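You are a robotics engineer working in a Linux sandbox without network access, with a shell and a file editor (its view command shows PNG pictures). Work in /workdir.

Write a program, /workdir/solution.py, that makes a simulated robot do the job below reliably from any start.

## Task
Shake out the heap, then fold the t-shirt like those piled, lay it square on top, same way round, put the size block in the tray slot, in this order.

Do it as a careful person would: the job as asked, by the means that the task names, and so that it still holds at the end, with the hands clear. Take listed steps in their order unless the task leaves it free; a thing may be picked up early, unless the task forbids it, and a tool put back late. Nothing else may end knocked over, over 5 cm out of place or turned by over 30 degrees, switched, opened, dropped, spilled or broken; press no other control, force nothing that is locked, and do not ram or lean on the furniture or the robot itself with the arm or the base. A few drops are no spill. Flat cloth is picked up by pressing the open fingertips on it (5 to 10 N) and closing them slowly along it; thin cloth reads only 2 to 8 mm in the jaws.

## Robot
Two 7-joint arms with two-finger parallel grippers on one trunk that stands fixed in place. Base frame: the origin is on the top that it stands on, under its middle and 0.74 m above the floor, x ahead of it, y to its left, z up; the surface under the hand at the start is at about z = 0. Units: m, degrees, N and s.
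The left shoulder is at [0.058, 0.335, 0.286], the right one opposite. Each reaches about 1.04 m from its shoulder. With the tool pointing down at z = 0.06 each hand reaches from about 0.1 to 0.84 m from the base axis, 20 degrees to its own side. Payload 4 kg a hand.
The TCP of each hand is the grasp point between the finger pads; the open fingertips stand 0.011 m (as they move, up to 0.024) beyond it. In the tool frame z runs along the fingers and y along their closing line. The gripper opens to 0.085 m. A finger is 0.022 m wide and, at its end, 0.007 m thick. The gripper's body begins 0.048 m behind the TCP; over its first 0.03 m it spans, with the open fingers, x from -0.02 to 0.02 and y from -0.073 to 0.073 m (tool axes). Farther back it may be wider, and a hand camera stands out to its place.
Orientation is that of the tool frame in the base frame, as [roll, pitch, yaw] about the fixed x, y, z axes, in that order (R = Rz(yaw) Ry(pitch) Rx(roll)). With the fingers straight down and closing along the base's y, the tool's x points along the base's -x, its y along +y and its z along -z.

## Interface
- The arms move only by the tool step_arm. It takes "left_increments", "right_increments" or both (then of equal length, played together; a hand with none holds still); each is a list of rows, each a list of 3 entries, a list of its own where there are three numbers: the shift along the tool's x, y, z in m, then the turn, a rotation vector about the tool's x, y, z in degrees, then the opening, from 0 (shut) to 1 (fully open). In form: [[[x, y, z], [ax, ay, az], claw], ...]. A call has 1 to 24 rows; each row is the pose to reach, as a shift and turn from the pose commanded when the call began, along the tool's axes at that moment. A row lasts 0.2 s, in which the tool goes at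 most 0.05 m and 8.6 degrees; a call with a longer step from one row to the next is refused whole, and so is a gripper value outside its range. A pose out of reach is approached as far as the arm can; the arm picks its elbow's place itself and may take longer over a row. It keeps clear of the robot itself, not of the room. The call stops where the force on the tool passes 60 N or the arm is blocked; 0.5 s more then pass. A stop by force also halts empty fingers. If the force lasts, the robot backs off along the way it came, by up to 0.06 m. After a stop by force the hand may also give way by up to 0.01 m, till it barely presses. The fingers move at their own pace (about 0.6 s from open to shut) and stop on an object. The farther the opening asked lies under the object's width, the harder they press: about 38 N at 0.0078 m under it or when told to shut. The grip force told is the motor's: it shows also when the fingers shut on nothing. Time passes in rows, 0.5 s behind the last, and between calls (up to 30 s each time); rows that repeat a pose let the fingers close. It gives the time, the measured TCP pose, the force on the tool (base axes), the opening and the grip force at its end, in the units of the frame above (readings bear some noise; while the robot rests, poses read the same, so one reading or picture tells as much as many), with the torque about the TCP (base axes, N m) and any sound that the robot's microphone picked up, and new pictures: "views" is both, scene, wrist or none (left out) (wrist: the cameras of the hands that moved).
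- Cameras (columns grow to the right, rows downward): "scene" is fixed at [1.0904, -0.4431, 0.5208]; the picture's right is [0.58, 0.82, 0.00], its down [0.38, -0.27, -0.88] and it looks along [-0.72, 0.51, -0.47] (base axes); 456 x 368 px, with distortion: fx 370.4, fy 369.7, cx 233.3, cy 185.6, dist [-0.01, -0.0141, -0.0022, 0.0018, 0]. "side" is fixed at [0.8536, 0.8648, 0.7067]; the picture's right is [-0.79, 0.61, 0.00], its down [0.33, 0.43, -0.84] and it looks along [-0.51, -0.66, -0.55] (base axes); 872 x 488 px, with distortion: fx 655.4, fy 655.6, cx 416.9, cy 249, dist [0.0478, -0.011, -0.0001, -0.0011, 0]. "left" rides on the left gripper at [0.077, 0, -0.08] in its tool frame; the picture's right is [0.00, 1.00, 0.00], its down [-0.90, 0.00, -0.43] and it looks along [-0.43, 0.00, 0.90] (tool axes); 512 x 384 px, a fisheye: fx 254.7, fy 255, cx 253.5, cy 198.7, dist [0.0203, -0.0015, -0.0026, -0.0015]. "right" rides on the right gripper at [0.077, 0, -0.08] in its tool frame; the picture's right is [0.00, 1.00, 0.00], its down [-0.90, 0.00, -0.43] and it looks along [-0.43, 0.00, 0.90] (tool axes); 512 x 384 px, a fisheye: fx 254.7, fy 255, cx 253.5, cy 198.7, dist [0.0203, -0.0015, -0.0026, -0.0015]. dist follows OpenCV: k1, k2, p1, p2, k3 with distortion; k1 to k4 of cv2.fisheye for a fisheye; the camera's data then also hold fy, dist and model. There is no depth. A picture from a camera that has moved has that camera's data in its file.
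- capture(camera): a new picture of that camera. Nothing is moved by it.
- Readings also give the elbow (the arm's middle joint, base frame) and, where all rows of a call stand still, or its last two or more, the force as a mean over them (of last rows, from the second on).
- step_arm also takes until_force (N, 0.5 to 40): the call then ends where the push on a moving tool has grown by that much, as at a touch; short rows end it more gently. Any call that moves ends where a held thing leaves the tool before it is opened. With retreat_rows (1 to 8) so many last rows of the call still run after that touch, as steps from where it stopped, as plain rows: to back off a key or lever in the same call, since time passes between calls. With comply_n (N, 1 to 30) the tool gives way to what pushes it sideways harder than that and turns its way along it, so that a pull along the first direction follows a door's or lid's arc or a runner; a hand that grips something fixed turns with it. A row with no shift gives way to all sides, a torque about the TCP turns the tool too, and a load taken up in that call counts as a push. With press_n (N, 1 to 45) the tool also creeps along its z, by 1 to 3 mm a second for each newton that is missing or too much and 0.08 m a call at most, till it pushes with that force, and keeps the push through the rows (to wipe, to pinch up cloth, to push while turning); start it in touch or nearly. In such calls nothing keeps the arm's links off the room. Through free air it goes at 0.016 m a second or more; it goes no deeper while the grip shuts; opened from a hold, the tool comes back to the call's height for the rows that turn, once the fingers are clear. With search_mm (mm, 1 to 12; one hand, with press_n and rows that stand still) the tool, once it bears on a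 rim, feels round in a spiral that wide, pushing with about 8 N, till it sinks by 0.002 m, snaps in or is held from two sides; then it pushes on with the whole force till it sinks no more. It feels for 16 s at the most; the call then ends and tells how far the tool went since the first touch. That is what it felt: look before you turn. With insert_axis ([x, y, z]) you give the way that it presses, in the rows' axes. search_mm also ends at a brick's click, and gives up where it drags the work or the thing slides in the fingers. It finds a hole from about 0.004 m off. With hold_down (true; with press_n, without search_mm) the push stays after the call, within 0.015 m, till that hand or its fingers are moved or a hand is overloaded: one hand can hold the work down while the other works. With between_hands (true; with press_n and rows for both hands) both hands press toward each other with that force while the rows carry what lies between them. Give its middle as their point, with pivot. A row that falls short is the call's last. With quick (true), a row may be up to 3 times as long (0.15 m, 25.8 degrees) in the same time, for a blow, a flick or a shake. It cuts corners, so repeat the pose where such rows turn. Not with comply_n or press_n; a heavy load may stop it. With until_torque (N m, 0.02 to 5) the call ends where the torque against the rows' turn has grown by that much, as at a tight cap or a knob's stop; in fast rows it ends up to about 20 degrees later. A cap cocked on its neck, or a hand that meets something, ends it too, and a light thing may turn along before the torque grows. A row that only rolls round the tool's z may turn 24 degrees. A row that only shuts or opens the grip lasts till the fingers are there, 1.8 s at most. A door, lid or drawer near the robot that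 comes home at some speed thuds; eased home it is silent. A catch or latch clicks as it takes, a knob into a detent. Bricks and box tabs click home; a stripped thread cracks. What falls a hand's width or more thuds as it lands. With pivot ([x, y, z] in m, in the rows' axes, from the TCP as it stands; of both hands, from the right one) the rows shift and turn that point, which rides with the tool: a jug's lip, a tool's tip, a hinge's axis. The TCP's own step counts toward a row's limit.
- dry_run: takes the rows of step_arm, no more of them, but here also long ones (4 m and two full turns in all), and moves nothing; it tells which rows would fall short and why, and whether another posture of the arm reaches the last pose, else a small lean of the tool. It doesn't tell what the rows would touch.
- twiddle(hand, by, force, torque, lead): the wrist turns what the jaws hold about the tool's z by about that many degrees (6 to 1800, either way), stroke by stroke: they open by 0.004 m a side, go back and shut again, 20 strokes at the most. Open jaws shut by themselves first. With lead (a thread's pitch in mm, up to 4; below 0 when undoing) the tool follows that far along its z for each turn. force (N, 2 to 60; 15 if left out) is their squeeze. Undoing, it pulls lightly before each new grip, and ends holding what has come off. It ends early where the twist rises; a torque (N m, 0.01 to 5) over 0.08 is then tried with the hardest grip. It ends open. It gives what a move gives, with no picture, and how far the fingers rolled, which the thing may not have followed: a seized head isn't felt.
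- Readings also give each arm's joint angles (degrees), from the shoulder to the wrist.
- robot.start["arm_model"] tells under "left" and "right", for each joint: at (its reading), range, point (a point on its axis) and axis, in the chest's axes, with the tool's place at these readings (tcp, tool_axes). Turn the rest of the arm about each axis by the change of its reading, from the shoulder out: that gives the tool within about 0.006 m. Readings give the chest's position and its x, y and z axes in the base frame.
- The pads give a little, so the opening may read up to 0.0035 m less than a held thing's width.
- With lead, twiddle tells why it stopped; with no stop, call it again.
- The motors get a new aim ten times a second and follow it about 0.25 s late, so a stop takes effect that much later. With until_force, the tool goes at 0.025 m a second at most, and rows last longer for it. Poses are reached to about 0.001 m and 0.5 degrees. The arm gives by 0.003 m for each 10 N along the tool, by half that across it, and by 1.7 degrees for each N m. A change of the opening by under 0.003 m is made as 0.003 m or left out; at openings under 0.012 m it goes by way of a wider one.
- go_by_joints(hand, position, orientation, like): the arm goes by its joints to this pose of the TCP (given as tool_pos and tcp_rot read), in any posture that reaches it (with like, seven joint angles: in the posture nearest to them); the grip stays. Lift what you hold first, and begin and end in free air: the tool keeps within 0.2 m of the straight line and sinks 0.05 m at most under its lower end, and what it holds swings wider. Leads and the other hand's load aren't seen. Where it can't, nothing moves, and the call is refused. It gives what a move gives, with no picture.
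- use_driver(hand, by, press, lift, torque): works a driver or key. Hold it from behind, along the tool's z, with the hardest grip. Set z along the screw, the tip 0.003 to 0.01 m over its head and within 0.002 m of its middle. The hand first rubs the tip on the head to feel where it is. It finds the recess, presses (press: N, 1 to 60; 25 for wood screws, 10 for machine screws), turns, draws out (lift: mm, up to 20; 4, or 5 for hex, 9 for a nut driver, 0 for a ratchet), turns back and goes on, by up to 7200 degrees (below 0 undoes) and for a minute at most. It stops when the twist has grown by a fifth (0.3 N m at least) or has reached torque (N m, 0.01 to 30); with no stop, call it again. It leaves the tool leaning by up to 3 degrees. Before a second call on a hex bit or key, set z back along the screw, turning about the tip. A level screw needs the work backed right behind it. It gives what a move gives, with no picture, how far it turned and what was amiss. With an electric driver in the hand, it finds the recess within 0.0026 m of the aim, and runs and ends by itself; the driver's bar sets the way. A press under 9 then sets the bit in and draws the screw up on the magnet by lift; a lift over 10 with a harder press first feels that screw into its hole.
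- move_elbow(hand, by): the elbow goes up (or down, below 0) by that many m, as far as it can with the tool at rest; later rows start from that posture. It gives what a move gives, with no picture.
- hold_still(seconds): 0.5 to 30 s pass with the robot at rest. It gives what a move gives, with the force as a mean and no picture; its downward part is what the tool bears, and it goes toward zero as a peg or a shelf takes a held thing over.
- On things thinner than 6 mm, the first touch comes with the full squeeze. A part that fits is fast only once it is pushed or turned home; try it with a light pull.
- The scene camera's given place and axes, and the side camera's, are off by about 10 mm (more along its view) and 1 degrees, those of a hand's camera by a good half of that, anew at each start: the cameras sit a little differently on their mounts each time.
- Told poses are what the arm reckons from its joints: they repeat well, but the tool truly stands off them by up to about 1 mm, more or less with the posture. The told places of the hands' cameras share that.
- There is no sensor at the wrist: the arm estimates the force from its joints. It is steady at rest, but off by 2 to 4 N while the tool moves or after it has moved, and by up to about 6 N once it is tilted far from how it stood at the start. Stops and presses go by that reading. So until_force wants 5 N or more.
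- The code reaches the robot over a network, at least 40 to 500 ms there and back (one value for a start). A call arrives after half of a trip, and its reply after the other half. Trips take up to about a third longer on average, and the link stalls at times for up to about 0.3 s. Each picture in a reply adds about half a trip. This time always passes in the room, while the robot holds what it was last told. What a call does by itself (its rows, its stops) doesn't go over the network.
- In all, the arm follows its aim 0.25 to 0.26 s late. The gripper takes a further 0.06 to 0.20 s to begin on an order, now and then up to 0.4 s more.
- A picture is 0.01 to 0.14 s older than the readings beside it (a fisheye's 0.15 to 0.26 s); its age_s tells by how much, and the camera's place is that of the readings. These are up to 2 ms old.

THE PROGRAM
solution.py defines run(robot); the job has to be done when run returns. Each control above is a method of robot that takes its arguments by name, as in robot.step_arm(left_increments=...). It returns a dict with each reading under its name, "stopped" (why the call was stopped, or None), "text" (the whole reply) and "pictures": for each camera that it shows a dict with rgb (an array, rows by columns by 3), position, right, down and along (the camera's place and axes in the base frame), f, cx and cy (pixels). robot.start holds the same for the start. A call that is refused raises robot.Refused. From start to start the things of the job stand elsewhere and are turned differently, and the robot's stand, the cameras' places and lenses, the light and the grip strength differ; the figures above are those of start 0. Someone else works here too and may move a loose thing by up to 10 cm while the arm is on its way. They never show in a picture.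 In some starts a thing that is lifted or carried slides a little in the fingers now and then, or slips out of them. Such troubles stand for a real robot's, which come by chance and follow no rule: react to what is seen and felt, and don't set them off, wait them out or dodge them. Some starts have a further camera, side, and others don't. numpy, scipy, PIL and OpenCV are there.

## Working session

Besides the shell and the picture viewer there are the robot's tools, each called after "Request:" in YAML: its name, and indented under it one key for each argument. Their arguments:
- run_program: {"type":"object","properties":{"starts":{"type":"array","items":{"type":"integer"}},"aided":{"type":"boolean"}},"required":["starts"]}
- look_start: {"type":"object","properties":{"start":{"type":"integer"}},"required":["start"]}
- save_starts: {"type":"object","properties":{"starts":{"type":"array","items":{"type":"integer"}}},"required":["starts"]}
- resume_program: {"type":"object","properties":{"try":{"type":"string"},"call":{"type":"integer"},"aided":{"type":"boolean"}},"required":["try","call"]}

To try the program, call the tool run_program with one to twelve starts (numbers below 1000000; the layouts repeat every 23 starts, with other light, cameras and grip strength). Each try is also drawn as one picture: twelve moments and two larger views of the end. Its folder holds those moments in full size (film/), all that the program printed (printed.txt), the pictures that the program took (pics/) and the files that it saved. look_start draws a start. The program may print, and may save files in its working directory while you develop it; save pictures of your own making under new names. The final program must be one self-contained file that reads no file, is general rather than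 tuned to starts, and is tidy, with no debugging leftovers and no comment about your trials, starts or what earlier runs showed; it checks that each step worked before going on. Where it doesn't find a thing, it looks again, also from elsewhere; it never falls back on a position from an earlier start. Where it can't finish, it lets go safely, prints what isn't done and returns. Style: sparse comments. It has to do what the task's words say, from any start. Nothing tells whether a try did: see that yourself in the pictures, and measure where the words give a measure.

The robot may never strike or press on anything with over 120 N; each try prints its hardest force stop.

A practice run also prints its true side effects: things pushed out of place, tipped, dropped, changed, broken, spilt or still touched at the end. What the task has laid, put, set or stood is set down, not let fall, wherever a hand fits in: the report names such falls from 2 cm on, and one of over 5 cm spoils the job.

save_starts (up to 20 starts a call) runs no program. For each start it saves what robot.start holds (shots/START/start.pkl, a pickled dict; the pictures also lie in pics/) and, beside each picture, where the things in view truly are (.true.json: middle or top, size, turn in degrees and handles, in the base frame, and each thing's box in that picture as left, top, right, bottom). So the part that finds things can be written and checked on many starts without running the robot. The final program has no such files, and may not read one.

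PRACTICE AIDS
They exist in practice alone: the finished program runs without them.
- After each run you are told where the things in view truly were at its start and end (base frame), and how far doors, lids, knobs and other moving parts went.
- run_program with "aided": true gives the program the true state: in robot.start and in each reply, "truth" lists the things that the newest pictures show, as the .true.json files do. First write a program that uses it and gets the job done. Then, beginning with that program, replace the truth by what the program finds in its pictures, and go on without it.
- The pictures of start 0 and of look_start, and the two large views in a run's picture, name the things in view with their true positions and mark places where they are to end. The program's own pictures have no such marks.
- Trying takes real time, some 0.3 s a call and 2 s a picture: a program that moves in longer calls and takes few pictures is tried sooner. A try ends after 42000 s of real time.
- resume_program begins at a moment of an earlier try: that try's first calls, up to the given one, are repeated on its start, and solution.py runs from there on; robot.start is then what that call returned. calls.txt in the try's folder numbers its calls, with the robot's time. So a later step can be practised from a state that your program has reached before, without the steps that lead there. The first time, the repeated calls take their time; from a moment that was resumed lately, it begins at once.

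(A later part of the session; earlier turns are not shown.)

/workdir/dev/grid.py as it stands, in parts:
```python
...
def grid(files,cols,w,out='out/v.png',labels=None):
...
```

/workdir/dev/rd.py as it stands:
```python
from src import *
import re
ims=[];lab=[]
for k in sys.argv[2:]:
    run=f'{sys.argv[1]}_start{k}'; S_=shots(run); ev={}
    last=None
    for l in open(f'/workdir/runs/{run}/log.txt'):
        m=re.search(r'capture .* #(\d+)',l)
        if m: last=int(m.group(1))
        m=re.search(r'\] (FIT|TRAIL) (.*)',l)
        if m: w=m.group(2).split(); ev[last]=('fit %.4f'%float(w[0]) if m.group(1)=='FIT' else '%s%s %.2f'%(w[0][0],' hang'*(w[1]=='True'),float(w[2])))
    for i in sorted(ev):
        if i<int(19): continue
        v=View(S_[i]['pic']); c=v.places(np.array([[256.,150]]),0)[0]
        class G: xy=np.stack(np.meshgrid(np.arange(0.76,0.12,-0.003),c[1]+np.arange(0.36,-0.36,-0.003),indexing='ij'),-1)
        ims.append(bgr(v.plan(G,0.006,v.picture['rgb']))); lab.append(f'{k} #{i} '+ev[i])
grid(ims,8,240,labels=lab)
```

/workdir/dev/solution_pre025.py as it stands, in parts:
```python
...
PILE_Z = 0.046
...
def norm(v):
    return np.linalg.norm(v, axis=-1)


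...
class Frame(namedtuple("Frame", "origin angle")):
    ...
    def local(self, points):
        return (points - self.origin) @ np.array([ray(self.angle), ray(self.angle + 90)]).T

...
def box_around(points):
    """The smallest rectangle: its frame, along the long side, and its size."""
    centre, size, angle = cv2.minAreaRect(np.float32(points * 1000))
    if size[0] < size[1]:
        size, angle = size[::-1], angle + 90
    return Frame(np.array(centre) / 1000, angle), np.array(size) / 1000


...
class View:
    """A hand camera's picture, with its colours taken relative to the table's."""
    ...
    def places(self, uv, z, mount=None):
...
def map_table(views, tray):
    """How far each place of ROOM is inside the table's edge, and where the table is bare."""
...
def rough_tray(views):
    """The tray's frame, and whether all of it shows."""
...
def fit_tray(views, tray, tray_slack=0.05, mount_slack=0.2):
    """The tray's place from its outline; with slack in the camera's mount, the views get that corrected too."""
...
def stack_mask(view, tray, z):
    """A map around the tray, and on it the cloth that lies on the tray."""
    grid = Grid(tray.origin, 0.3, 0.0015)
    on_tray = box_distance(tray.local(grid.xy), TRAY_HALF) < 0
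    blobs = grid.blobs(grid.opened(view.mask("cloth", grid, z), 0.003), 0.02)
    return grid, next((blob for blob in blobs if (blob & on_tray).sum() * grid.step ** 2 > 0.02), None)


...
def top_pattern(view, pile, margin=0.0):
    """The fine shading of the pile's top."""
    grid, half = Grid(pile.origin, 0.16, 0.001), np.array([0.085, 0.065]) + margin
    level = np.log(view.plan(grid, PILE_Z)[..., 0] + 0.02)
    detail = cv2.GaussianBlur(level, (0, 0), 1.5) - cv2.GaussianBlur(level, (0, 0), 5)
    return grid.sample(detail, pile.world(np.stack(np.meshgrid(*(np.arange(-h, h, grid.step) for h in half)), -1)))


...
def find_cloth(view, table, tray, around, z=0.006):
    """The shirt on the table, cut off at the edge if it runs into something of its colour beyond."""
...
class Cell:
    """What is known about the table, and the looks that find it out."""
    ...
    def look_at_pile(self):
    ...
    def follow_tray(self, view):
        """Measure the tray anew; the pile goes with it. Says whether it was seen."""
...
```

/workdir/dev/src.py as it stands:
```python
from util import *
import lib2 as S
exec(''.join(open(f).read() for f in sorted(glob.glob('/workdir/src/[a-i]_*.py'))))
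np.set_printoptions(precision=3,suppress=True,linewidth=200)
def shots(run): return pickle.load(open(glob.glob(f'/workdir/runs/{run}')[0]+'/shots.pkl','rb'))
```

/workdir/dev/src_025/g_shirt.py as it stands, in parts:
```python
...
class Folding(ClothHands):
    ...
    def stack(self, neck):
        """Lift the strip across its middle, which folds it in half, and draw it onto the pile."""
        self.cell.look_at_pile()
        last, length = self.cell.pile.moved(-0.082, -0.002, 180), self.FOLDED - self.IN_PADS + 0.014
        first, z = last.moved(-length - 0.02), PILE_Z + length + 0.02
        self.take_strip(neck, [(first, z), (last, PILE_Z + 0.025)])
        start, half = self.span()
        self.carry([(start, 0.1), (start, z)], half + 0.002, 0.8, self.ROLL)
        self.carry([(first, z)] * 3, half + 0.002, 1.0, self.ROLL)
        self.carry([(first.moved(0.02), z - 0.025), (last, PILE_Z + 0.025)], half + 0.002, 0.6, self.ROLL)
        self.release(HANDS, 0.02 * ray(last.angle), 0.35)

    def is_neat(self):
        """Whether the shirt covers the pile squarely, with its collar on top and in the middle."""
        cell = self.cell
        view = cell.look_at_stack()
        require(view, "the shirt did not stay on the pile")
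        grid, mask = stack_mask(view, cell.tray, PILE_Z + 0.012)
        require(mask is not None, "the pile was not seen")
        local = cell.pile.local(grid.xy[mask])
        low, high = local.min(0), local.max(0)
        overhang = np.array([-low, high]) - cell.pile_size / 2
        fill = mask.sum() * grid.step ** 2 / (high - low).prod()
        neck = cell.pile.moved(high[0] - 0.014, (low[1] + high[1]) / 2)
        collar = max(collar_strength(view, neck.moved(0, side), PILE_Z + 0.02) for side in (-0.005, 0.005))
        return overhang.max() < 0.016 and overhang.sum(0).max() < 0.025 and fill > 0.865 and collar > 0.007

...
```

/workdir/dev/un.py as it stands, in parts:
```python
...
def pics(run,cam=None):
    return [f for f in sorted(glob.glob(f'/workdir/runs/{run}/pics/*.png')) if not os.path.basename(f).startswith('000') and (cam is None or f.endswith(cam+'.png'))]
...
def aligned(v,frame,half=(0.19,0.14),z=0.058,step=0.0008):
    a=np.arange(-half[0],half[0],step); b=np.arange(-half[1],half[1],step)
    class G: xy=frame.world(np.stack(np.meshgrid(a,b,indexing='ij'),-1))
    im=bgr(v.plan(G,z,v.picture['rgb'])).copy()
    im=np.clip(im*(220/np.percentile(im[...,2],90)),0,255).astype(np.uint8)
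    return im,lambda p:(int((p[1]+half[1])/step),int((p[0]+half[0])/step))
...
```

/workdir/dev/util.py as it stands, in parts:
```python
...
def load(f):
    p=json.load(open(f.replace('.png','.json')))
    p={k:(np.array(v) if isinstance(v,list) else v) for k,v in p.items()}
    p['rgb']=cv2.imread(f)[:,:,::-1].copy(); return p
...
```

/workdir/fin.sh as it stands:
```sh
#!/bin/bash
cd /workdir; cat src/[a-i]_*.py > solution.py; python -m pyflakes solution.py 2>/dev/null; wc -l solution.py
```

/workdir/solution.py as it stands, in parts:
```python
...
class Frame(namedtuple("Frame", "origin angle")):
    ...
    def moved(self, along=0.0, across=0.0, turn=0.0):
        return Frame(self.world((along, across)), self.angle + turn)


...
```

View /workdir/out/v.png

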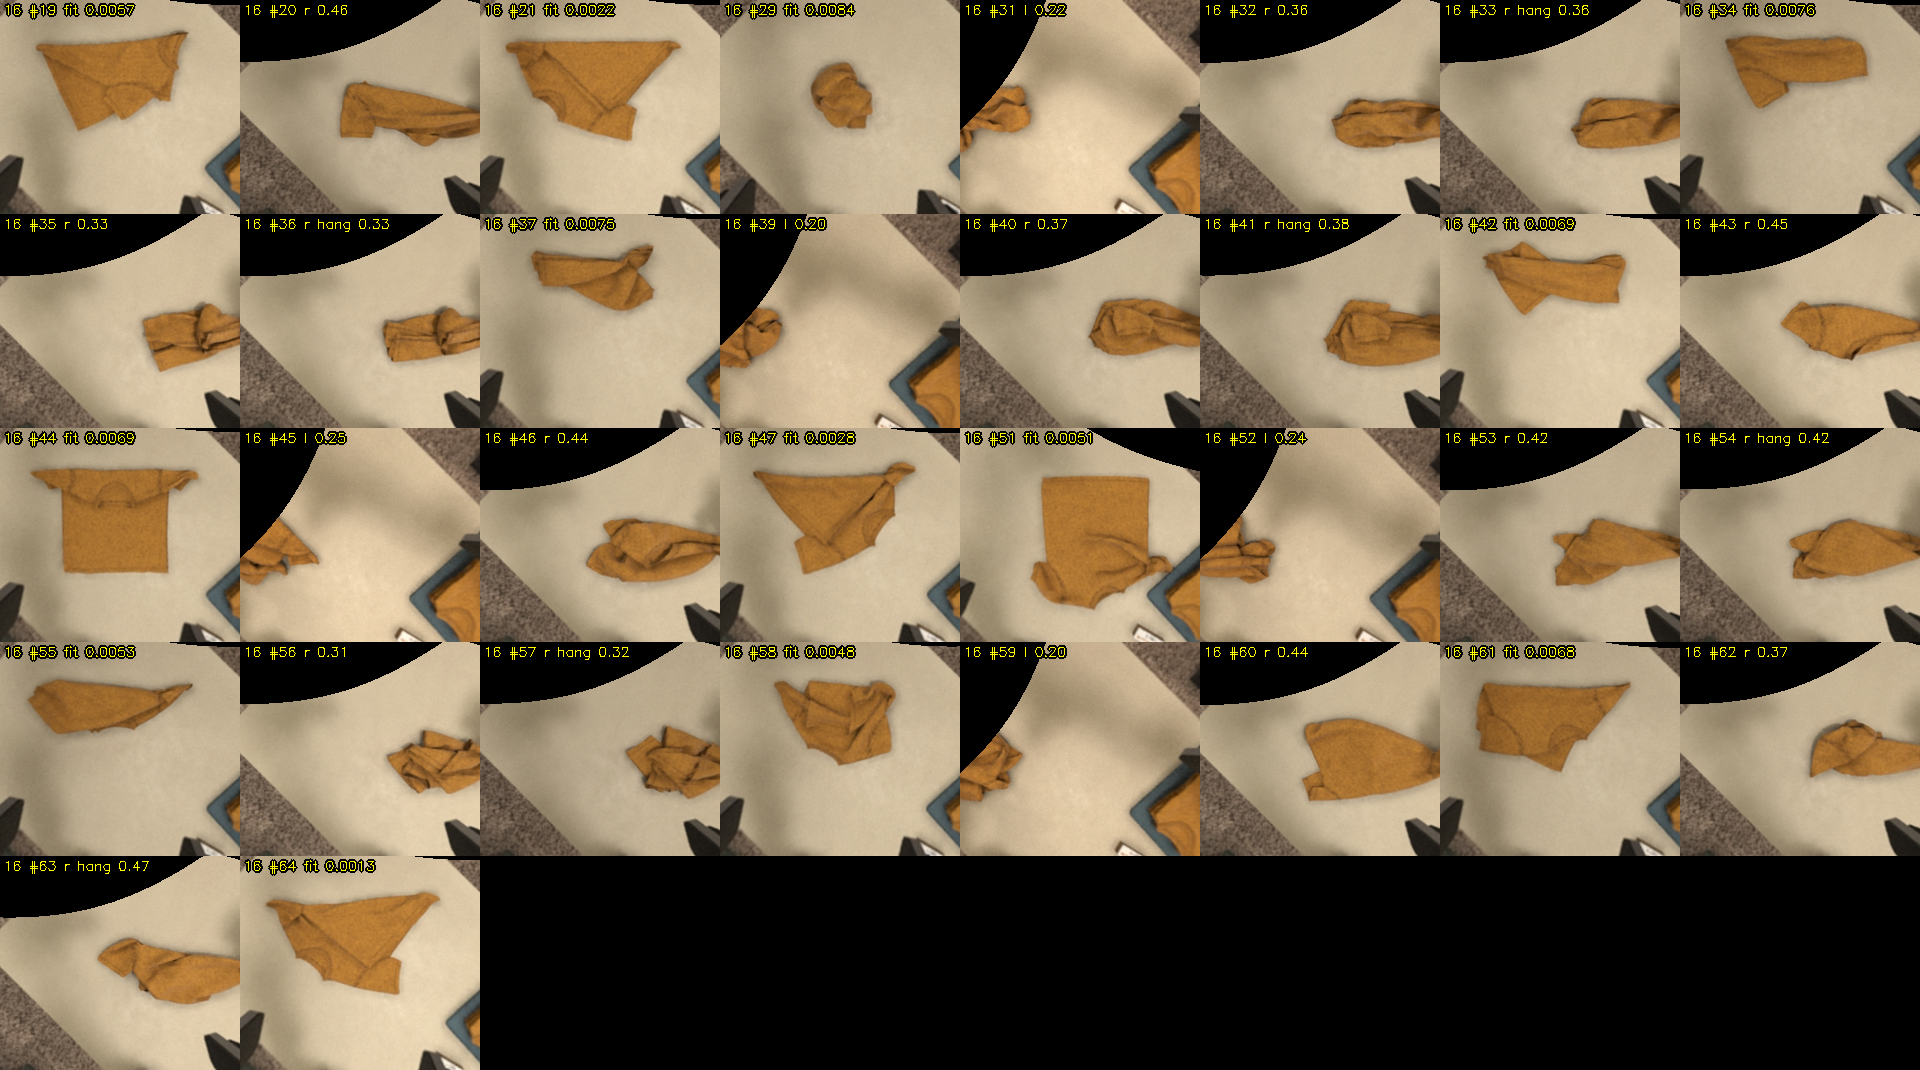

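```bash
cd /workdir && python dev/rd.py 025 1 19 12; grep -n -B12 -A3 "put_down" runs/025_start1/log.txt | cut -c1-190 | head -50
```

```text
205-       l [0.507, 0.24, 0.445, -191.6, 1.665, -0.342, 0.65] F [-1.7, -0.8, 0.7] w 0.0853 j [16, 20, 9, 52, -3, 106, 3]
206-       r [0.361, -0.42, 0.362, -190.0, -0.017, -0.098, 0.65] F [1.4, 2.4, 0.9] w 0.0853 j [-2, 0, 15, 93, 0, 88, 7]
207-[89|263.9|7504] capture left look<see #20
208-[89|263.9|7504] FIT 0.006792810204411275
209-[90|267.1|7516]  take<take_tip (5) {'quick': True}  
210-       l [0.358, 0.681, 0.36, -149.701, 0.374, -0.244, 1.0] F [-1.5, -1.9, 0.3] w 0.0853 j [-30, 22, 33, 68, -12, 94, 30]
211-[91|271.3|7538]  pinch<take (9) {'quick': True}  
212-       r [0.356, 0.369, 0.032, -176.991, 25.584, 0.971, 1.0] F [0.5, 0.3, -1.4] w 0.0428 j [76, 74, -8, 29, 34, 73, -84]
213-[92|273.3|7564]  pinch<take (1)   
214-       r [0.375, 0.376, 0.02, -177.382, 25.516, 2.474, 0.5] F [0.7, -0.3, 2.4] w 0.0428 j [74, 76, -8, 27, 34, 71, -83]
215-[93|276.9|7623]  pinch<take (9) {'press_n': 7}  
216-       r [0.38, 0.376, 0.008, -177.405, 25.521, 2.37, 0.5] F [0.7, 1.3, 3.8] w 0.0 j [74, 77, -8, 26, 34, 70, -83]
217:[94|280.3|7664]  release<put_down (7)   
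218-       l [0.36, 0.68, 0.392, -150.0, 0.296, 0.287, 1.0] F [-1.3, -0.8, 0.2] w 0.0555 j [-30, 22, 33, 62, -12, 99, 29]
219-       r [0.381, 0.377, 0.135, -177.469, 26.03, 4.871, 0.0] F [1.8, 1.1, 3.3] w 0.056 j [74, 68, -8, 26, 32, 77, -78]
220-[95|285.1|7674]  look<see (9) {'quick': True}  
```

View /workdir/out/v.png

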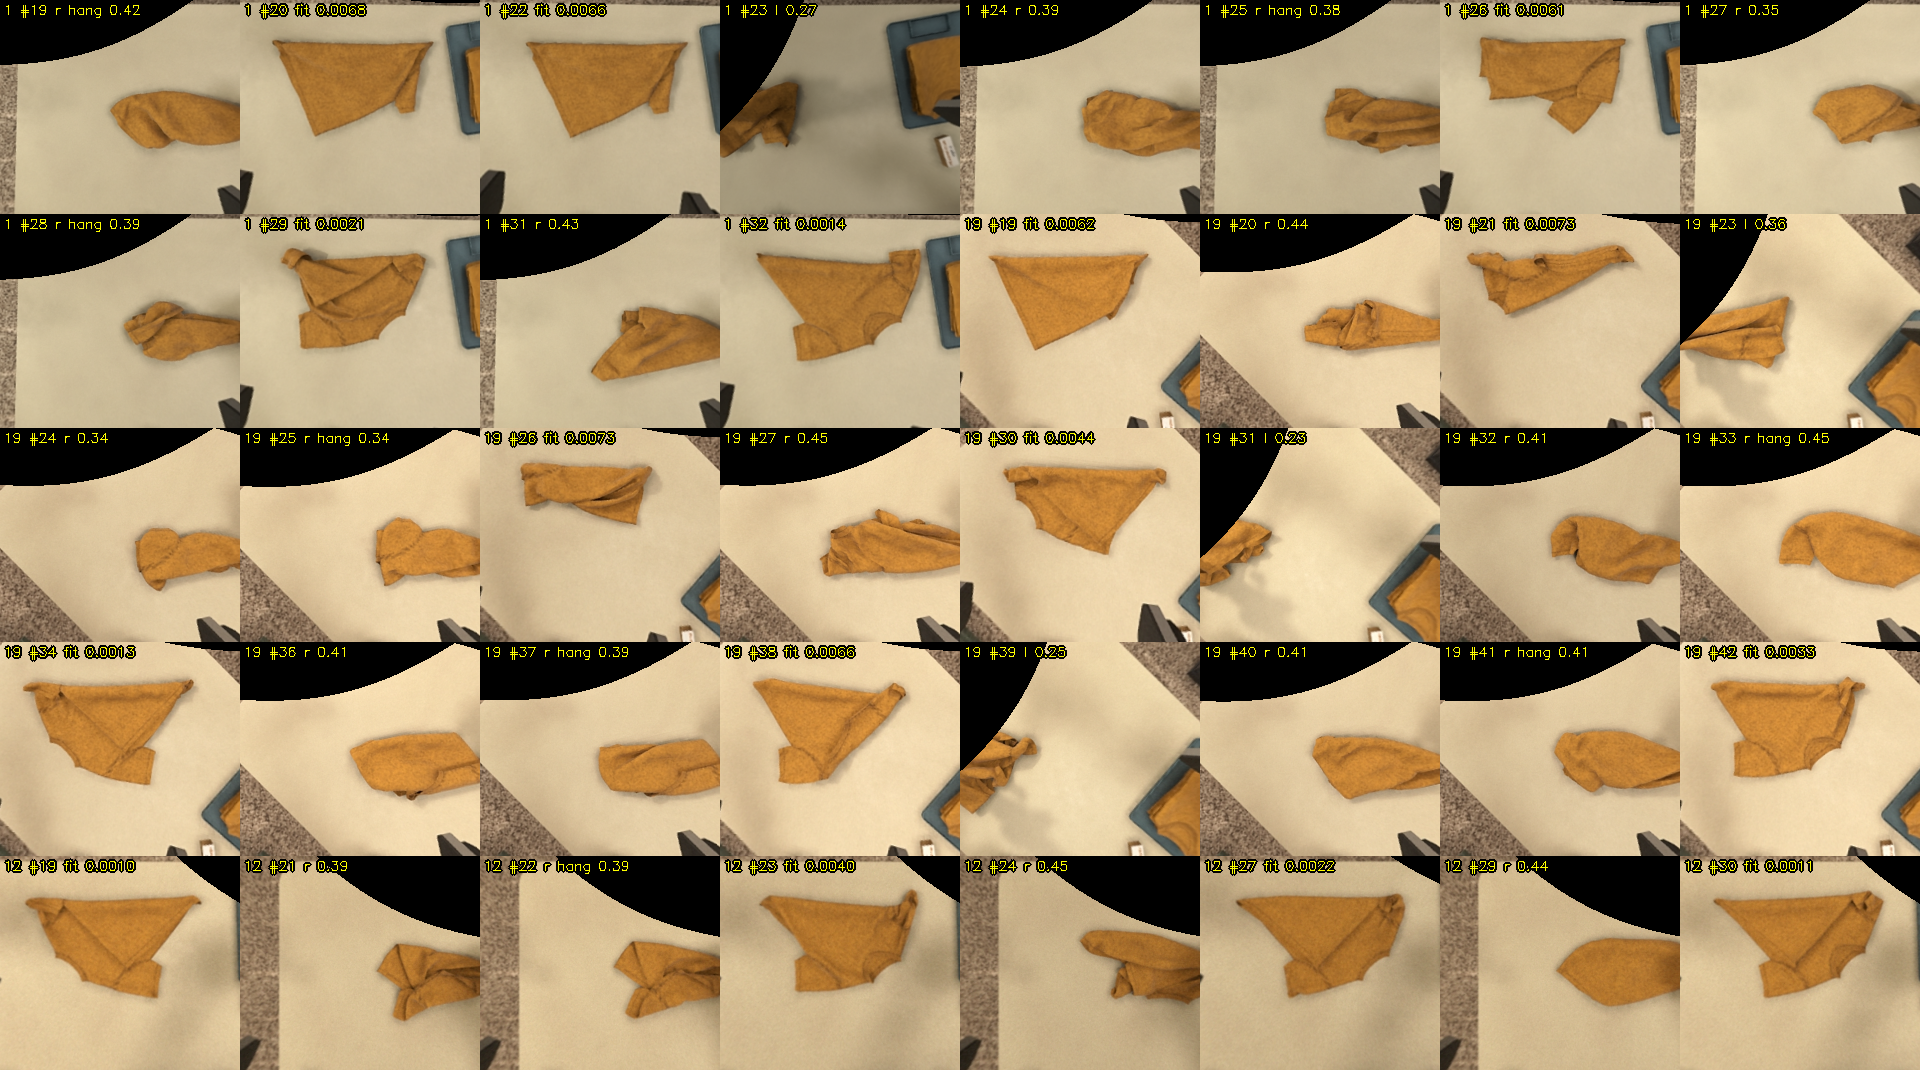

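```bash
cd /workdir && python - <<'E'
import glob,re
f='src/g_shirt.py'; s=open(f).read()
assert 'moved(-0.082, -0.002, 180)' in s and 'fill > 0.865' in s
s=s.replace('moved(-0.082, -0.002, 180)','moved(-0.082, turn=180)').replace('fill > 0.865','fill > 0.85'); open(f,'w').write(s)
F=sorted(glob.glob('src/[a-i]_*.py'))
for i,f in enumerate(F):
    s=open(f).read().strip('\n')+'\n'
    open(f,'w').write(('\n\n' if i else '')+s)
E
./fin.sh; grep -n -B3 -- "# ------" solution.py | grep -c "^[0-9]*-$"; grep -n -A3 "def block_end" solution.py; timeout 500 python dev/dry.py 22 9 2>&1 | tail; cp solution.py dev/solution_026.py
```

```text
1220 solution.py
20
336:def block_end(view, hand, z):
337-    """How far the end of the held block's label stands out from the fingers, on the camera's side."""
338-    along, across = np.arange(0.012, 0.09, 0.0005), np.linspace(-0.013, 0.013, 14)
339-    uv, seen = view.pixels(hand.world(np.stack(np.meshgrid(-along, across), -1)), z)
Starting over: the shirt does not lie neatly on the pile.
22 robot s 249 cpu 6 0(0) 0(0) 0(0) [0.40 0.29 18] 5(0,0) [0.42 0.23 -60] 0(0,0) 2(4,5) 0(0) 0(0) 0(0) 0(0) [0.40 0.29 18] 5(0,0) [0.42 0.23 -60] 0(0,0) 2(4,5)
Starting over: the shirt does not lie neatly on the pile.
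9 robot s 251 cpu 7 0(0) 0(0) 0(0) [0.47 0.15 18] 4(0,0) [0.51 0.15 -60] 1(0,0) 3(6,4) 0(0) 0(0) 0(0) 0(0) [0.47 0.15 18] 4(0,0) [0.51 0.15 -60] 1(0,0) 3(6,4)
```

Request:
run_program:
  starts: [92,94,95,96,98,100,101,102,105,108,109,112]

```text
start 92: the program ran to its end; ended at 248 s after 93 calls; force stops 0; side effects: none; picture: runs/026_start92/film.png
truly, at the start (base frame, m): orange club t-shirt middle [0.277, 0.545, 0.034], its own corners (two of the hem, then the upper outer ends) [[0.254, 0.48, 0.002], [0.273, 0.532, 0.001], [0.375, 0.54, 0.001], [0.18, 0.517, 0.005]], the middle of its top edge [0.313, 0.63, 0.002], 21% lying open; size block middle [0.3, -0.134, 0.011], turned -12.0 degrees; tray slot top [0.703, -0.209, 0.004], turned 89.0 degrees; folded orange club t-shirt middle [0.54, -0.203, 0.035], turned 90.0 degrees; folded orange club t-shirt middle [0.546, -0.208, 0.014], turned 87.0 degrees; shirt tray middle [0.569, -0.206, 0.007], turned 89.0 degrees
truly, at the end (base frame, m): orange club t-shirt middle [0.554, -0.203, 0.063], its own corners (two of the hem, then the upper outer ends) [[0.477, -0.219, 0.061], [0.495, -0.184, 0.053], [0.499, -0.211, 0.06], [0.499, -0.15, 0.075]], the middle of its top edge [0.438, -0.208, 0.053], 27% lying open; size block middle [0.705, -0.208, 0.015], turned 89.0 degrees; tray slot top [0.703, -0.209, 0.004], turned 89.0 degrees; green cloth middle [0.277, -0.35, 0.021], its own corners [[0.242, -0.266, 0.023], [0.369, -0.306, 0.003], [0.309, -0.326, 0.043], [0.184, -0.337, 0.001]], 30% lying open; folded orange club t-shirt middle [0.54, -0.203, 0.035], turned 90.0 degrees

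start 94: the program ran to its end; ended at 219 s after 93 calls; force stops 0; side effects: none; picture: runs/026_start94/film.png
truly, at the start (base frame, m): orange club t-shirt middle [0.262, 0.543, 0.034], its own corners (two of the hem, then the upper outer ends) [[0.27, 0.474, 0.002], [0.264, 0.53, 0.001], [0.352, 0.582, 0.001], [0.188, 0.475, 0.005]], the middle of its top edge [0.257, 0.635, 0.002], 20% lying open; size block middle [0.325, -0.16, 0.011], turned 84.0 degrees; tray slot top [0.685, -0.224, 0.004], turned 83.0 degrees; folded orange club t-shirt middle [0.523, -0.201, 0.035], turned 84.0 degrees; folded orange club t-shirt middle [0.529, -0.207, 0.014], turned 82.0 degrees; shirt tray middle [0.553, -0.208, 0.007], turned 83.0 degrees
truly, at the end (base frame, m): orange club t-shirt middle [0.536, -0.204, 0.06], its own corners (two of the hem, then the upper outer ends) [[0.45, -0.223, 0.058], [0.46, -0.169, 0.053], [0.482, -0.218, 0.056], [0.486, -0.147, 0.07]], the middle of its top edge [0.418, -0.189, 0.047], 27% lying open; size block middle [0.685, -0.224, 0.015], turned 83.0 degrees; tray slot top [0.685, -0.224, 0.004], turned 83.0 degrees; green cloth middle [0.277, -0.35, 0.021], its own corners [[0.242, -0.266, 0.023], [0.369, -0.306, 0.003], [0.309, -0.326, 0.043], [0.184, -0.337, 0.001]], 30% lying open; folded orange club t-shirt middle [0.524, -0.201, 0.035], turned 84.0 degrees

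start 95: the program ran to its end; ended at 220 s after 93 calls; force stops 0; side effects: none; picture: runs/026_start95/film.png
truly, at the start (base frame, m): orange club t-shirt middle [0.214, 0.616, 0.034], its own corners (two of the hem, then the upper outer ends) [[0.216, 0.546, 0.002], [0.216, 0.602, 0.001], [0.308, 0.645, 0.001], [0.134, 0.555, 0.005]], the middle of its top edge [0.218, 0.707, 0.002], 21% lying open; size block middle [0.323, -0.105, 0.011], turned -91.0 degrees; tray slot top [0.697, -0.193, 0.004], turned 93.0 degrees; folded orange club t-shirt middle [0.534, -0.198, 0.035], turned 94.0 degrees; folded orange club t-shirt middle [0.541, -0.203, 0.014], turned 91.0 degrees; shirt tray middle [0.564, -0.199, 0.007], turned 93.0 degrees
truly, at the end (base frame, m): orange club t-shirt middle [0.548, -0.198, 0.06], its own corners (two of the hem, then the upper outer ends) [[0.467, -0.25, 0.054], [0.456, -0.173, 0.058], [0.512, -0.212, 0.051], [0.486, -0.167, 0.062]], the middle of its top edge [0.433, -0.191, 0.047], 28% lying open; size block middle [0.7, -0.192, 0.015], turned -87.0 degrees; tray slot top [0.699, -0.193, 0.004], turned 93.0 degrees; green cloth middle [0.277, -0.35, 0.021], its own corners [[0.242, -0.266, 0.023], [0.369, -0.306, 0.003], [0.309, -0.326, 0.043], [0.184, -0.337, 0.001]], 30% lying open; folded orange club t-shirt middle [0.536, -0.198, 0.035], turned 94.0 degrees

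start 96: the program ran to its end; ended at 235 s after 93 calls; force stops 0; side effects: none; picture: runs/026_start96/film.png
truly, at the start (base frame, m): orange club t-shirt middle [0.192, 0.62, 0.034], its own corners (two of the hem, then the upper outer ends) [[0.185, 0.551, 0.002], [0.192, 0.607, 0.001], [0.289, 0.637, 0.001], [0.104, 0.57, 0.005]], the middle of its top edge [0.208, 0.71, 0.002], 21% lying open; size block middle [0.312, -0.148, 0.011], turned -44.0 degrees; tray slot top [0.681, -0.199, 0.004], turned 91.0 degrees; folded orange club t-shirt middle [0.517, -0.198, 0.035], turned 92.0 degrees; folded orange club t-shirt middle [0.524, -0.203, 0.014], turned 89.0 degrees
truly, at the end (base frame, m): orange club t-shirt middle [0.533, -0.197, 0.061], its own corners (two of the hem, then the upper outer ends) [[0.461, -0.224, 0.06], [0.468, -0.185, 0.051], [0.484, -0.212, 0.057], [0.479, -0.145, 0.07]], the middle of its top edge [0.418, -0.201, 0.049], 26% lying open; size block middle [0.681, -0.199, 0.015], turned 90.0 degrees; tray slot top [0.681, -0.199, 0.004], turned 91.0 degrees; green cloth middle [0.277, -0.35, 0.021], its own corners [[0.242, -0.266, 0.023], [0.369, -0.306, 0.003], [0.309, -0.326, 0.043], [0.184, -0.337, 0.001]], 30% lying open; folded orange club t-shirt middle [0.517, -0.198, 0.035], turned 92.0 degrees

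start 98: the program ran to its end; ended at 239 s after 93 calls; force stops 0; side effects: none; picture: runs/026_start98/film.png
truly, at the start (base frame, m): orange club t-shirt middle [0.316, 0.339, 0.034], its own corners (two of the hem, then the upper outer ends) [[0.322, 0.27, 0.002], [0.318, 0.326, 0.001], [0.408, 0.375, 0.001], [0.239, 0.273, 0.005]], the middle of its top edge [0.314, 0.431, 0.002], 21% lying open; size block middle [0.304, -0.356, 0.011], turned 121.0 degrees; tray slot top [0.683, -0.419, 0.004], turned 89.0 degrees; folded orange club t-shirt middle [0.52, -0.414, 0.035], turned 91.0 degrees; folded orange club t-shirt middle [0.526, -0.42, 0.014], turned 88.0 degrees
truly, at the end (base frame, m): orange club t-shirt middle [0.529, -0.414, 0.061], its own corners (two of the hem, then the upper outer ends) [[0.457, -0.462, 0.059], [0.46, -0.369, 0.058], [0.482, -0.409, 0.051], [0.474, -0.368, 0.07]], the middle of its top edge [0.409, -0.413, 0.047], 29% lying open; size block middle [0.683, -0.422, 0.015], turned 89.0 degrees; tray slot top [0.683, -0.419, 0.004], turned 89.0 degrees; folded orange club t-shirt middle [0.52, -0.414, 0.035], turned 91.0 degrees; folded orange club t-shirt middle [0.526, -0.42, 0.014], turned 88.0 degrees; green cloth middle [0.277, -0.6, 0.021], its own corners [[0.242, -0.516, 0.023], [0.369, -0.556, 0.003], [0.309, -0.576, 0.043], [0.184, -0.587, 0.001]], 30% lying open; shirt tray middle [0.55, -0.417, 0.007], turned 89.0 degrees

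start 100: the program ran to its end; ended at 243 s after 93 calls; force stops 0; side effects: none; picture: runs/026_start100/film.png
truly, at the start (base frame, m): orange club t-shirt middle [0.214, 0.46, 0.034], its own corners (two of the hem, then the upper outer ends) [[0.199, 0.393, 0.002], [0.212, 0.447, 0.001], [0.312, 0.466, 0.001], [0.121, 0.421, 0.005]], the middle of its top edge [0.24, 0.548, 0.002], 21% lying open; size block middle [0.297, -0.241, 0.011], turned 8.0 degrees; tray slot top [0.688, -0.251, 0.004], turned 95.0 degrees; folded orange club t-shirt middle [0.525, -0.261, 0.035], turned 96.0 degrees; folded orange club t-shirt middle [0.531, -0.266, 0.014], turned 93.0 degrees; shirt tray middle [0.555, -0.261, 0.007], turned 95.0 degrees
truly, at the end (base frame, m): orange club t-shirt middle [0.541, -0.26, 0.061], its own corners (two of the hem, then the upper outer ends) [[0.466, -0.297, 0.047], [0.461, -0.251, 0.051], [0.495, -0.273, 0.055], [0.492, -0.214, 0.073]], the middle of its top edge [0.427, -0.274, 0.047], 27% lying open; size block middle [0.688, -0.252, 0.015], turned 94.0 degrees; tray slot top [0.688, -0.251, 0.004], turned 95.0 degrees; green cloth middle [0.277, -0.45, 0.021], its own corners [[0.242, -0.366, 0.023], [0.369, -0.406, 0.003], [0.309, -0.426, 0.043], [0.184, -0.437, 0.001]], 30% lying open; folded orange club t-shirt middle [0.525, -0.261, 0.035], turned 96.0 degrees; folded orange club t-shirt middle [0.531, -0.266, 0.014], turned 93.0 degrees

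start 101: the program ran to its end; ended at 1048 s after 406 calls; force stops 0; side effects: none; picture: runs/026_start101/film.png
truly, at the start (base frame, m): orange club t-shirt middle [0.561, 0.572, 0.034], its own corners (two of the hem, then the upper outer ends) [[0.519, 0.517, 0.002], [0.553, 0.561, 0.001], [0.653, 0.539, 0.001], [0.459, 0.573, 0.005]], the middle of its top edge [0.62, 0.642, 0.002], 21% lying open; size block middle [0.087, -0.055, 0.011], turned 45.0 degrees; tray slot top [0.371, -0.261, 0.004], turned 50.0 degrees; folded orange club t-shirt middle [0.247, -0.154, 0.035], turned 51.0 degrees; folded orange club t-shirt middle [0.249, -0.163, 0.014], turned 49.0 degrees; shirt tray middle [0.268, -0.176, 0.007], turned 50.0 degrees
truly, at the end (base frame, m): orange club t-shirt middle [0.259, -0.162, 0.058], its own corners (two of the hem, then the upper outer ends) [[0.154, -0.152, 0.052], [0.265, -0.011, 0.021], [0.197, -0.16, 0.052], [0.246, -0.106, 0.058]], the middle of its top edge [0.171, -0.09, 0.047], 30% lying open; size block middle [0.373, -0.26, 0.015], turned 50.0 degrees; tray slot top [0.371, -0.261, 0.004], turned 50.0 degrees
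Starting over: the shirt does not lie neatly on the pile.
Starting over: the shirt could not be laid flat.
Starting over: the shirt does not lie neatly on the pile.
Not done: the shirt is on the pile, but not neatly.

start 102: the program ran to its end; ended at 849 s after 314 calls; force stops 0; side effects: none; picture: runs/026_start102/film.png
truly, at the start (base frame, m): orange club t-shirt middle [0.291, 0.469, 0.034], its own corners (two of the hem, then the upper outer ends) [[0.32, 0.406, 0.002], [0.298, 0.457, 0.001], [0.365, 0.533, 0.001], [0.242, 0.38, 0.005]], the middle of its top edge [0.258, 0.554, 0.002], 21% lying open; size block middle [0.296, -0.204, 0.011], turned 8.0 degrees; tray slot top [0.689, -0.281, 0.004], turned 87.0 degrees; folded orange club t-shirt middle [0.526, -0.27, 0.035], turned 88.0 degrees
truly, at the end (base frame, m): orange club t-shirt middle [0.535, -0.266, 0.06], its own corners (two of the hem, then the upper outer ends) [[0.459, -0.299, 0.059], [0.452, -0.24, 0.052], [0.491, -0.281, 0.057], [0.491, -0.217, 0.07]], the middle of its top edge [0.42, -0.254, 0.047], 28% lying open; size block middle [0.69, -0.279, 0.015], turned 87.0 degrees; tray slot top [0.689, -0.281, 0.004], turned 87.0 degrees; green cloth middle [0.277, -0.45, 0.021], its own corners [[0.242, -0.366, 0.023], [0.369, -0.406, 0.003], [0.309, -0.426, 0.043], [0.184, -0.437, 0.001]], 30% lying open; folded orange club t-shirt middle [0.528, -0.269, 0.035], turned 88.0 degrees; folded orange club t-shirt middle [0.533, -0.275, 0.014], turned 86.0 degrees
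Starting over: the shirt does not lie neatly on the pile.
Starting over: the shirt could not be laid flat.

start 105: the program ran to its end; ended at 210 s after 91 calls; force stops 0; side effects: none; picture: runs/026_start105/film.png
truly, at the start (base frame, m): orange club t-shirt middle [0.315, 0.38, 0.034], its own corners (two of the hem, then the upper outer ends) [[0.338, 0.315, 0.002], [0.32, 0.368, 0.001], [0.394, 0.438, 0.001], [0.258, 0.296, 0.005]], the middle of its top edge [0.289, 0.468, 0.002], 21% lying open; size block middle [0.299, -0.366, 0.011], turned 147.0 degrees; tray slot top [0.674, -0.344, 0.004], turned 90.0 degrees; folded orange club t-shirt middle [0.511, -0.342, 0.035], turned 92.0 degrees; folded orange club t-shirt middle [0.517, -0.348, 0.014], turned 89.0 degrees
truly, at the end (base frame, m): orange club t-shirt middle [0.526, -0.343, 0.061], its own corners (two of the hem, then the upper outer ends) [[0.447, -0.38, 0.059], [0.432, -0.323, 0.05], [0.484, -0.352, 0.051], [0.494, -0.299, 0.068]], the middle of its top edge [0.416, -0.34, 0.047], 26% lying open; size block middle [0.674, -0.349, 0.015], turned 90.0 degrees; tray slot top [0.674, -0.344, 0.004], turned 90.0 degrees; folded orange club t-shirt middle [0.511, -0.342, 0.035], turned 92.0 degrees; green cloth middle [0.277, -0.55, 0.021], its own corners [[0.242, -0.466, 0.023], [0.369, -0.506, 0.003], [0.309, -0.526, 0.043], [0.184, -0.537, 0.001]], 30% lying open; folded orange club t-shirt middle [0.517, -0.348, 0.014], turned 89.0 degrees; shirt tray middle [0.541, -0.345, 0.007], turned 90.0 degrees

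start 108: the program ran to its end; ended at 226 s after 93 calls; force stops 0; side effects: none; picture: runs/026_start108/film.png
truly, at the start (base frame, m): orange club t-shirt middle [0.629, 0.512, 0.034], its own corners (two of the hem, then the upper outer ends) [[0.574, 0.47, 0.002], [0.619, 0.503, 0.001], [0.708, 0.454, 0.001], [0.532, 0.541, 0.005]], the middle of its top edge [0.705, 0.563, 0.002], 21% lying open; size block middle [0.133, -0.021, 0.011], turned 59.0 degrees; tray slot top [0.358, -0.312, 0.004], turned 42.0 degrees; folded orange club t-shirt middle [0.251, -0.189, 0.035], turned 43.0 degrees; folded orange club t-shirt middle [0.251, -0.197, 0.014], turned 41.0 degrees; shirt tray middle [0.269, -0.213, 0.007], turned 42.0 degrees
truly, at the end (base frame, m): orange club t-shirt middle [0.256, -0.197, 0.06], its own corners (two of the hem, then the upper outer ends) [[0.183, -0.164, 0.055], [0.219, -0.118, 0.048], [0.218, -0.168, 0.053], [0.262, -0.138, 0.07]], the middle of its top edge [0.177, -0.115, 0.047], 27% lying open; size block middle [0.36, -0.31, 0.015], turned 42.0 degrees; tray slot top [0.358, -0.312, 0.004], turned 42.0 degrees; folded orange club t-shirt middle [0.251, -0.189, 0.035], turned 43.0 degrees; shirt tray middle [0.269, -0.213, 0.007], turned 42.0 degrees; folded orange club t-shirt middle [0.251, -0.197, 0.014], turned 41.0 degrees
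truly, parts that move: flat brown box right back ear turns from 90 (shut) to 0 (open) degrees: 0 at the start, 0 to 0 on the way, 0 at the end; flat brown box right side turns from 90 (shut) to 0 (open) degrees: 0 at the start, 0 to 0 on the way, 0 at the end; flat brown box right front ear turns from 90 (shut) to 0 (open) degrees: 0 at the start, 0 to 0 on the way, 0 at the end

start 109: the program ran to its end; ended at 214 s after 94 calls; force stops 0; side effects: none; picture: runs/026_start109/film.png
truly, at the start (base frame, m): orange club t-shirt middle [0.292, 0.557, 0.034], its own corners (two of the hem, then the upper outer ends) [[0.302, 0.489, 0.002], [0.295, 0.544, 0.001], [0.38, 0.599, 0.001], [0.22, 0.486, 0.005]], the middle of its top edge [0.283, 0.648, 0.002], 21% lying open; size block middle [0.3, -0.187, 0.011], turned -56.0 degrees; tray slot top [0.695, -0.196, 0.004], turned 87.0 degrees; folded orange club t-shirt middle [0.532, -0.183, 0.035], turned 88.0 degrees; folded orange club t-shirt middle [0.538, -0.189, 0.014], turned 85.0 degrees; shirt tray middle [0.562, -0.188, 0.007], turned 87.0 degrees
truly, at the end (base frame, m): orange club t-shirt middle [0.547, -0.189, 0.062], its own corners (two of the hem, then the upper outer ends) [[0.49, -0.2, 0.049], [0.457, -0.144, 0.048], [0.514, -0.202, 0.055], [0.493, -0.141, 0.071]], the middle of its top edge [0.428, -0.193, 0.047], 27% lying open; size block middle [0.695, -0.194, 0.015], turned 87.0 degrees; tray slot top [0.695, -0.196, 0.004], turned 87.0 degrees; green cloth middle [0.277, -0.35, 0.021], its own corners [[0.242, -0.266, 0.023], [0.369, -0.306, 0.003], [0.309, -0.326, 0.043], [0.184, -0.337, 0.001]], 30% lying open

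start 112: the program ran to its end; ended at 230 s after 93 calls; force stops 0; side effects: none; picture: runs/026_start112/film.png
truly, at the start (base frame, m): orange club t-shirt middle [0.282, 0.614, 0.034], its own corners (two of the hem, then the upper outer ends) [[0.289, 0.545, 0.002], [0.284, 0.601, 0.001], [0.373, 0.652, 0.001], [0.207, 0.546, 0.005]], the middle of its top edge [0.278, 0.706, 0.002], 21% lying open; size block middle [0.324, -0.15, 0.011], turned 57.0 degrees; tray slot top [0.683, -0.153, 0.004], turned 90.0 degrees; folded orange club t-shirt middle [0.52, -0.151, 0.035], turned 91.0 degrees; folded orange club t-shirt middle [0.526, -0.156, 0.014], turned 89.0 degrees; shirt tray middle [0.55, -0.153, 0.007], turned 90.0 degrees
truly, at the end (base frame, m): orange club t-shirt middle [0.534, -0.157, 0.063], its own corners (two of the hem, then the upper outer ends) [[0.453, -0.205, 0.049], [0.442, -0.13, 0.056], [0.489, -0.16, 0.059], [0.478, -0.12, 0.08]], the middle of its top edge [0.425, -0.149, 0.047], 27% lying open; size block middle [0.684, -0.152, 0.015], turned 90.0 degrees; tray slot top [0.683, -0.153, 0.004], turned 90.0 degrees; green cloth middle [0.277, -0.35, 0.021], its own corners [[0.242, -0.266, 0.023], [0.369, -0.306, 0.003], [0.309, -0.326, 0.043], [0.184, -0.337, 0.001]], 30% lying open
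```

```bash
cd /workdir && cmp solution.py dev/solution_026.py && cp solution.py dev/last_good.py && timeout 500 python dev/un.py 026 92 94 95 96 98 100 101 102 105 108 109 112
```

```text
92 True overhang [-1. -3.  9.  5.] size [228. 179.] pile [220. 177.] fill 0.92 collar 0.0273
94 True overhang [ 1. -1. 11.  5.] size [233. 181.] pile [220. 178.] fill 0.912 collar 0.0214
95 True overhang [-1.  6. 11.  9.] size [231. 193.] pile [222. 179.] fill 0.889 collar 0.0211
96 True overhang [ 3. -3.  7.  3.] size [230. 179.] pile [219. 178.] fill 0.903 collar 0.0259
98 True overhang [ 2.  2. 10.  9.] size [232. 189.] pile [220. 178.] fill 0.913 collar 0.0174
100 True overhang [2. 2. 4. 4.] size [227. 185.] pile [221. 180.] fill 0.912 collar 0.0248
101 False overhang [ 7. 29.  8. 14.] size [233. 223.] pile [218. 180.] fill 0.844 collar 0.0156
102 True overhang [ 0. 11.  8.  0.] size [226. 189.] pile [218. 178.] fill 0.924 collar 0.0236
105 True overhang [ 3. -1.  2.  7.] size [228. 186.] pile [222. 180.] fill 0.898 collar 0.0242
108 True overhang [ 1. -0. 12. 11.] size [232. 191.] pile [219. 180.] fill 0.889 collar 0.0211
109 True overhang [ 3. -3. 10.  9.] size [235. 183.] pile [221. 177.] fill 0.915 collar 0.0234
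112 True overhang [ 3. -2.  3. 12.] size [228. 188.] pile [222. 178.] fill 0.905 collar 0.0234
```

View /workdir/out/v.png

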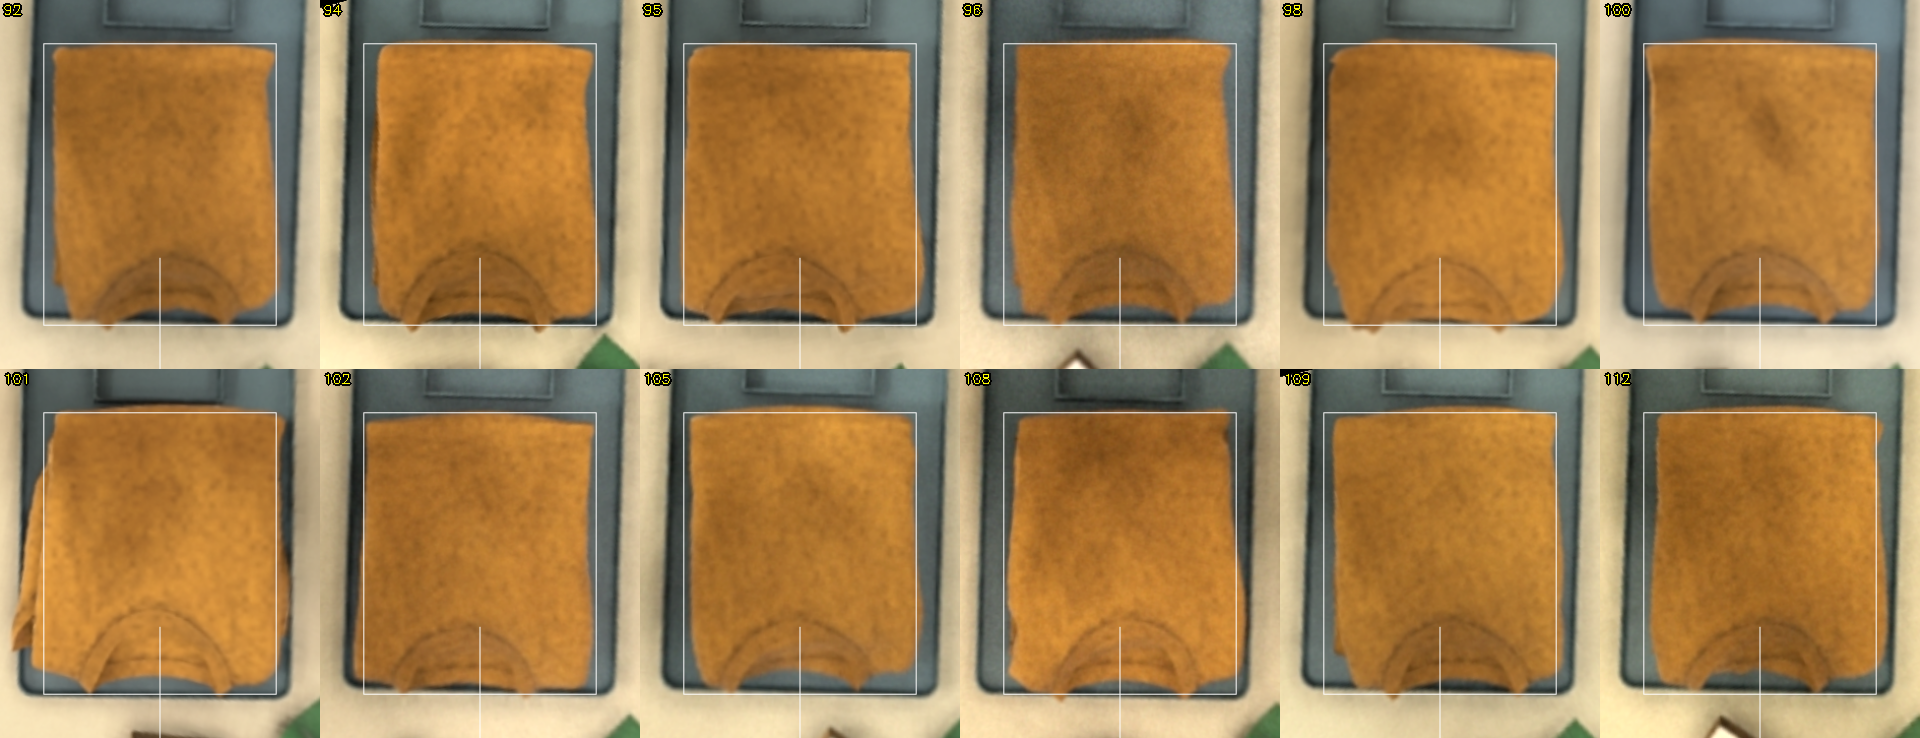

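```bash
cd /workdir && cat > dev/st3.py <<'E'
from un import *
num=lambda f:int(os.path.basename(f)[:3])
ims=[];lab=[]
for k in sys.argv[2:]:
    run=f'{sys.argv[1]}_start{k}'; F=pics(run); R=pics(run,'right'); L=pics(run,'left')
    V=[View(load(f)) for f in F[:8]]; tray=fit_tray(V[4:7],rough_tray(V[4:5])[0],mount_slack=1); mount=V[4].mount
    table,bare=map_table(V,tray); fit_tray(V[7:8],tray,tray_slack=0.001,mount_slack=1); lm=V[7].mount
    c=types.SimpleNamespace(tray=tray,arms=None); c.look=lambda *a:View(load(R[5]),mount); v=Cell.look_at_pile(c); top=top_pattern(v,c.pile); covered=False; p0=load(R[5])['position']
    for f in R[6:]:
        p=load(f); v=View(p,mount)
        if abs(p['position'][2]-p0[2])>0.01 or norm(p['position'][:2]-p0[:2])>0.1 or not Cell.follow_tray(c,v): continue
        like=cv2.matchTemplate(top_pattern(v,c.pile,0.008),top,cv2.TM_CCOEFF_NORMED).max()
        if like<0.55 and not covered:
            g,m=stack_mask(v,c.tray,PILE_Z+0.012); loc=c.pile.local(g.xy[m]); lo,hi=loc.min(0),loc.max(0)
            print(k,num(f),'overhang',np.round((np.array([-lo,hi])-c.pile_size/2)*1000).ravel(),'fill %.3f'%(m.sum()*g.step**2/(hi-lo).prod()))
            sv=View(load([x for x in L if num(x)<num(f)][-1]),lm); s=find_cloth(sv,table,tray,sv.places(np.array([[256.,140]]),0)[0],0.008); box,size=box_around(s.points)
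            ims.append(aligned(sv,box,half=(0.25,0.215),z=0.008,step=0.00133)[0]); lab.append(f'{k} strip')
            im,px=aligned(v,c.pile.moved(0.005),half=(0.15,0.13)); cv2.rectangle(im,px((-0.1145,-0.0945)),px((0.1145,0.0945)),(255,255,255),1)
            ims.append(im); lab.append(f'{k} #{num(f)}')
        covered=like<0.55
grid(ims,6,320,labels=lab)
E
timeout 500 python dev/st3.py 026 101 102 && cp out/v.png out/st3.png; cat runs/026_start101/printed.txt; timeout 400 python dev/hm.py 026 92 94 95 96 98 100 102 105 108 109 112
```

```text
101 100 overhang [ 3.  0.  6. 20.] fill 0.880
101 303 overhang [ 3.  8.  4. 27.] fill 0.846
101 442 overhang [ 8. 30.  6. 14.] fill 0.840
102 99 overhang [-1.  4. 17. 15.] fill 0.855
102 344 overhang [ 0. 13.  6.  1.] fill 0.910
Starting over: the shirt does not lie neatly on the pile.
Starting over: the shirt could not be laid flat.
Starting over: the shirt does not lie neatly on the pile.
Not done: the shirt is on the pile, but not neatly.
pile [0.013 0.016 0.018 0.02  0.023] 4.9332137
92 [0.024 0.029 0.033 0.038 0.042] 1.0315467
94 [0.018 0.027 0.03  0.033 0.036] 1.7650728
95 [0.019 0.026 0.029 0.032 0.037] 2.0091565
96 [0.011 0.026 0.029 0.035 0.039] 1.2161747
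98 [0.022 0.029 0.032 0.035 0.039] 0.77609766
100 [0.009 0.029 0.033 0.037 0.04 ] 0.84754854
102 [0.008 0.023 0.028 0.032 0.036] 0.98412395
105 [0.028 0.034 0.037 0.04  0.042] 1.052886
108 [0.02  0.025 0.03  0.035 0.038] 1.5764326
109 [0.018 0.027 0.032 0.038 0.042] 0.8584298
112 [0.018 0.028 0.032 0.038 0.043] 1.3235667
```

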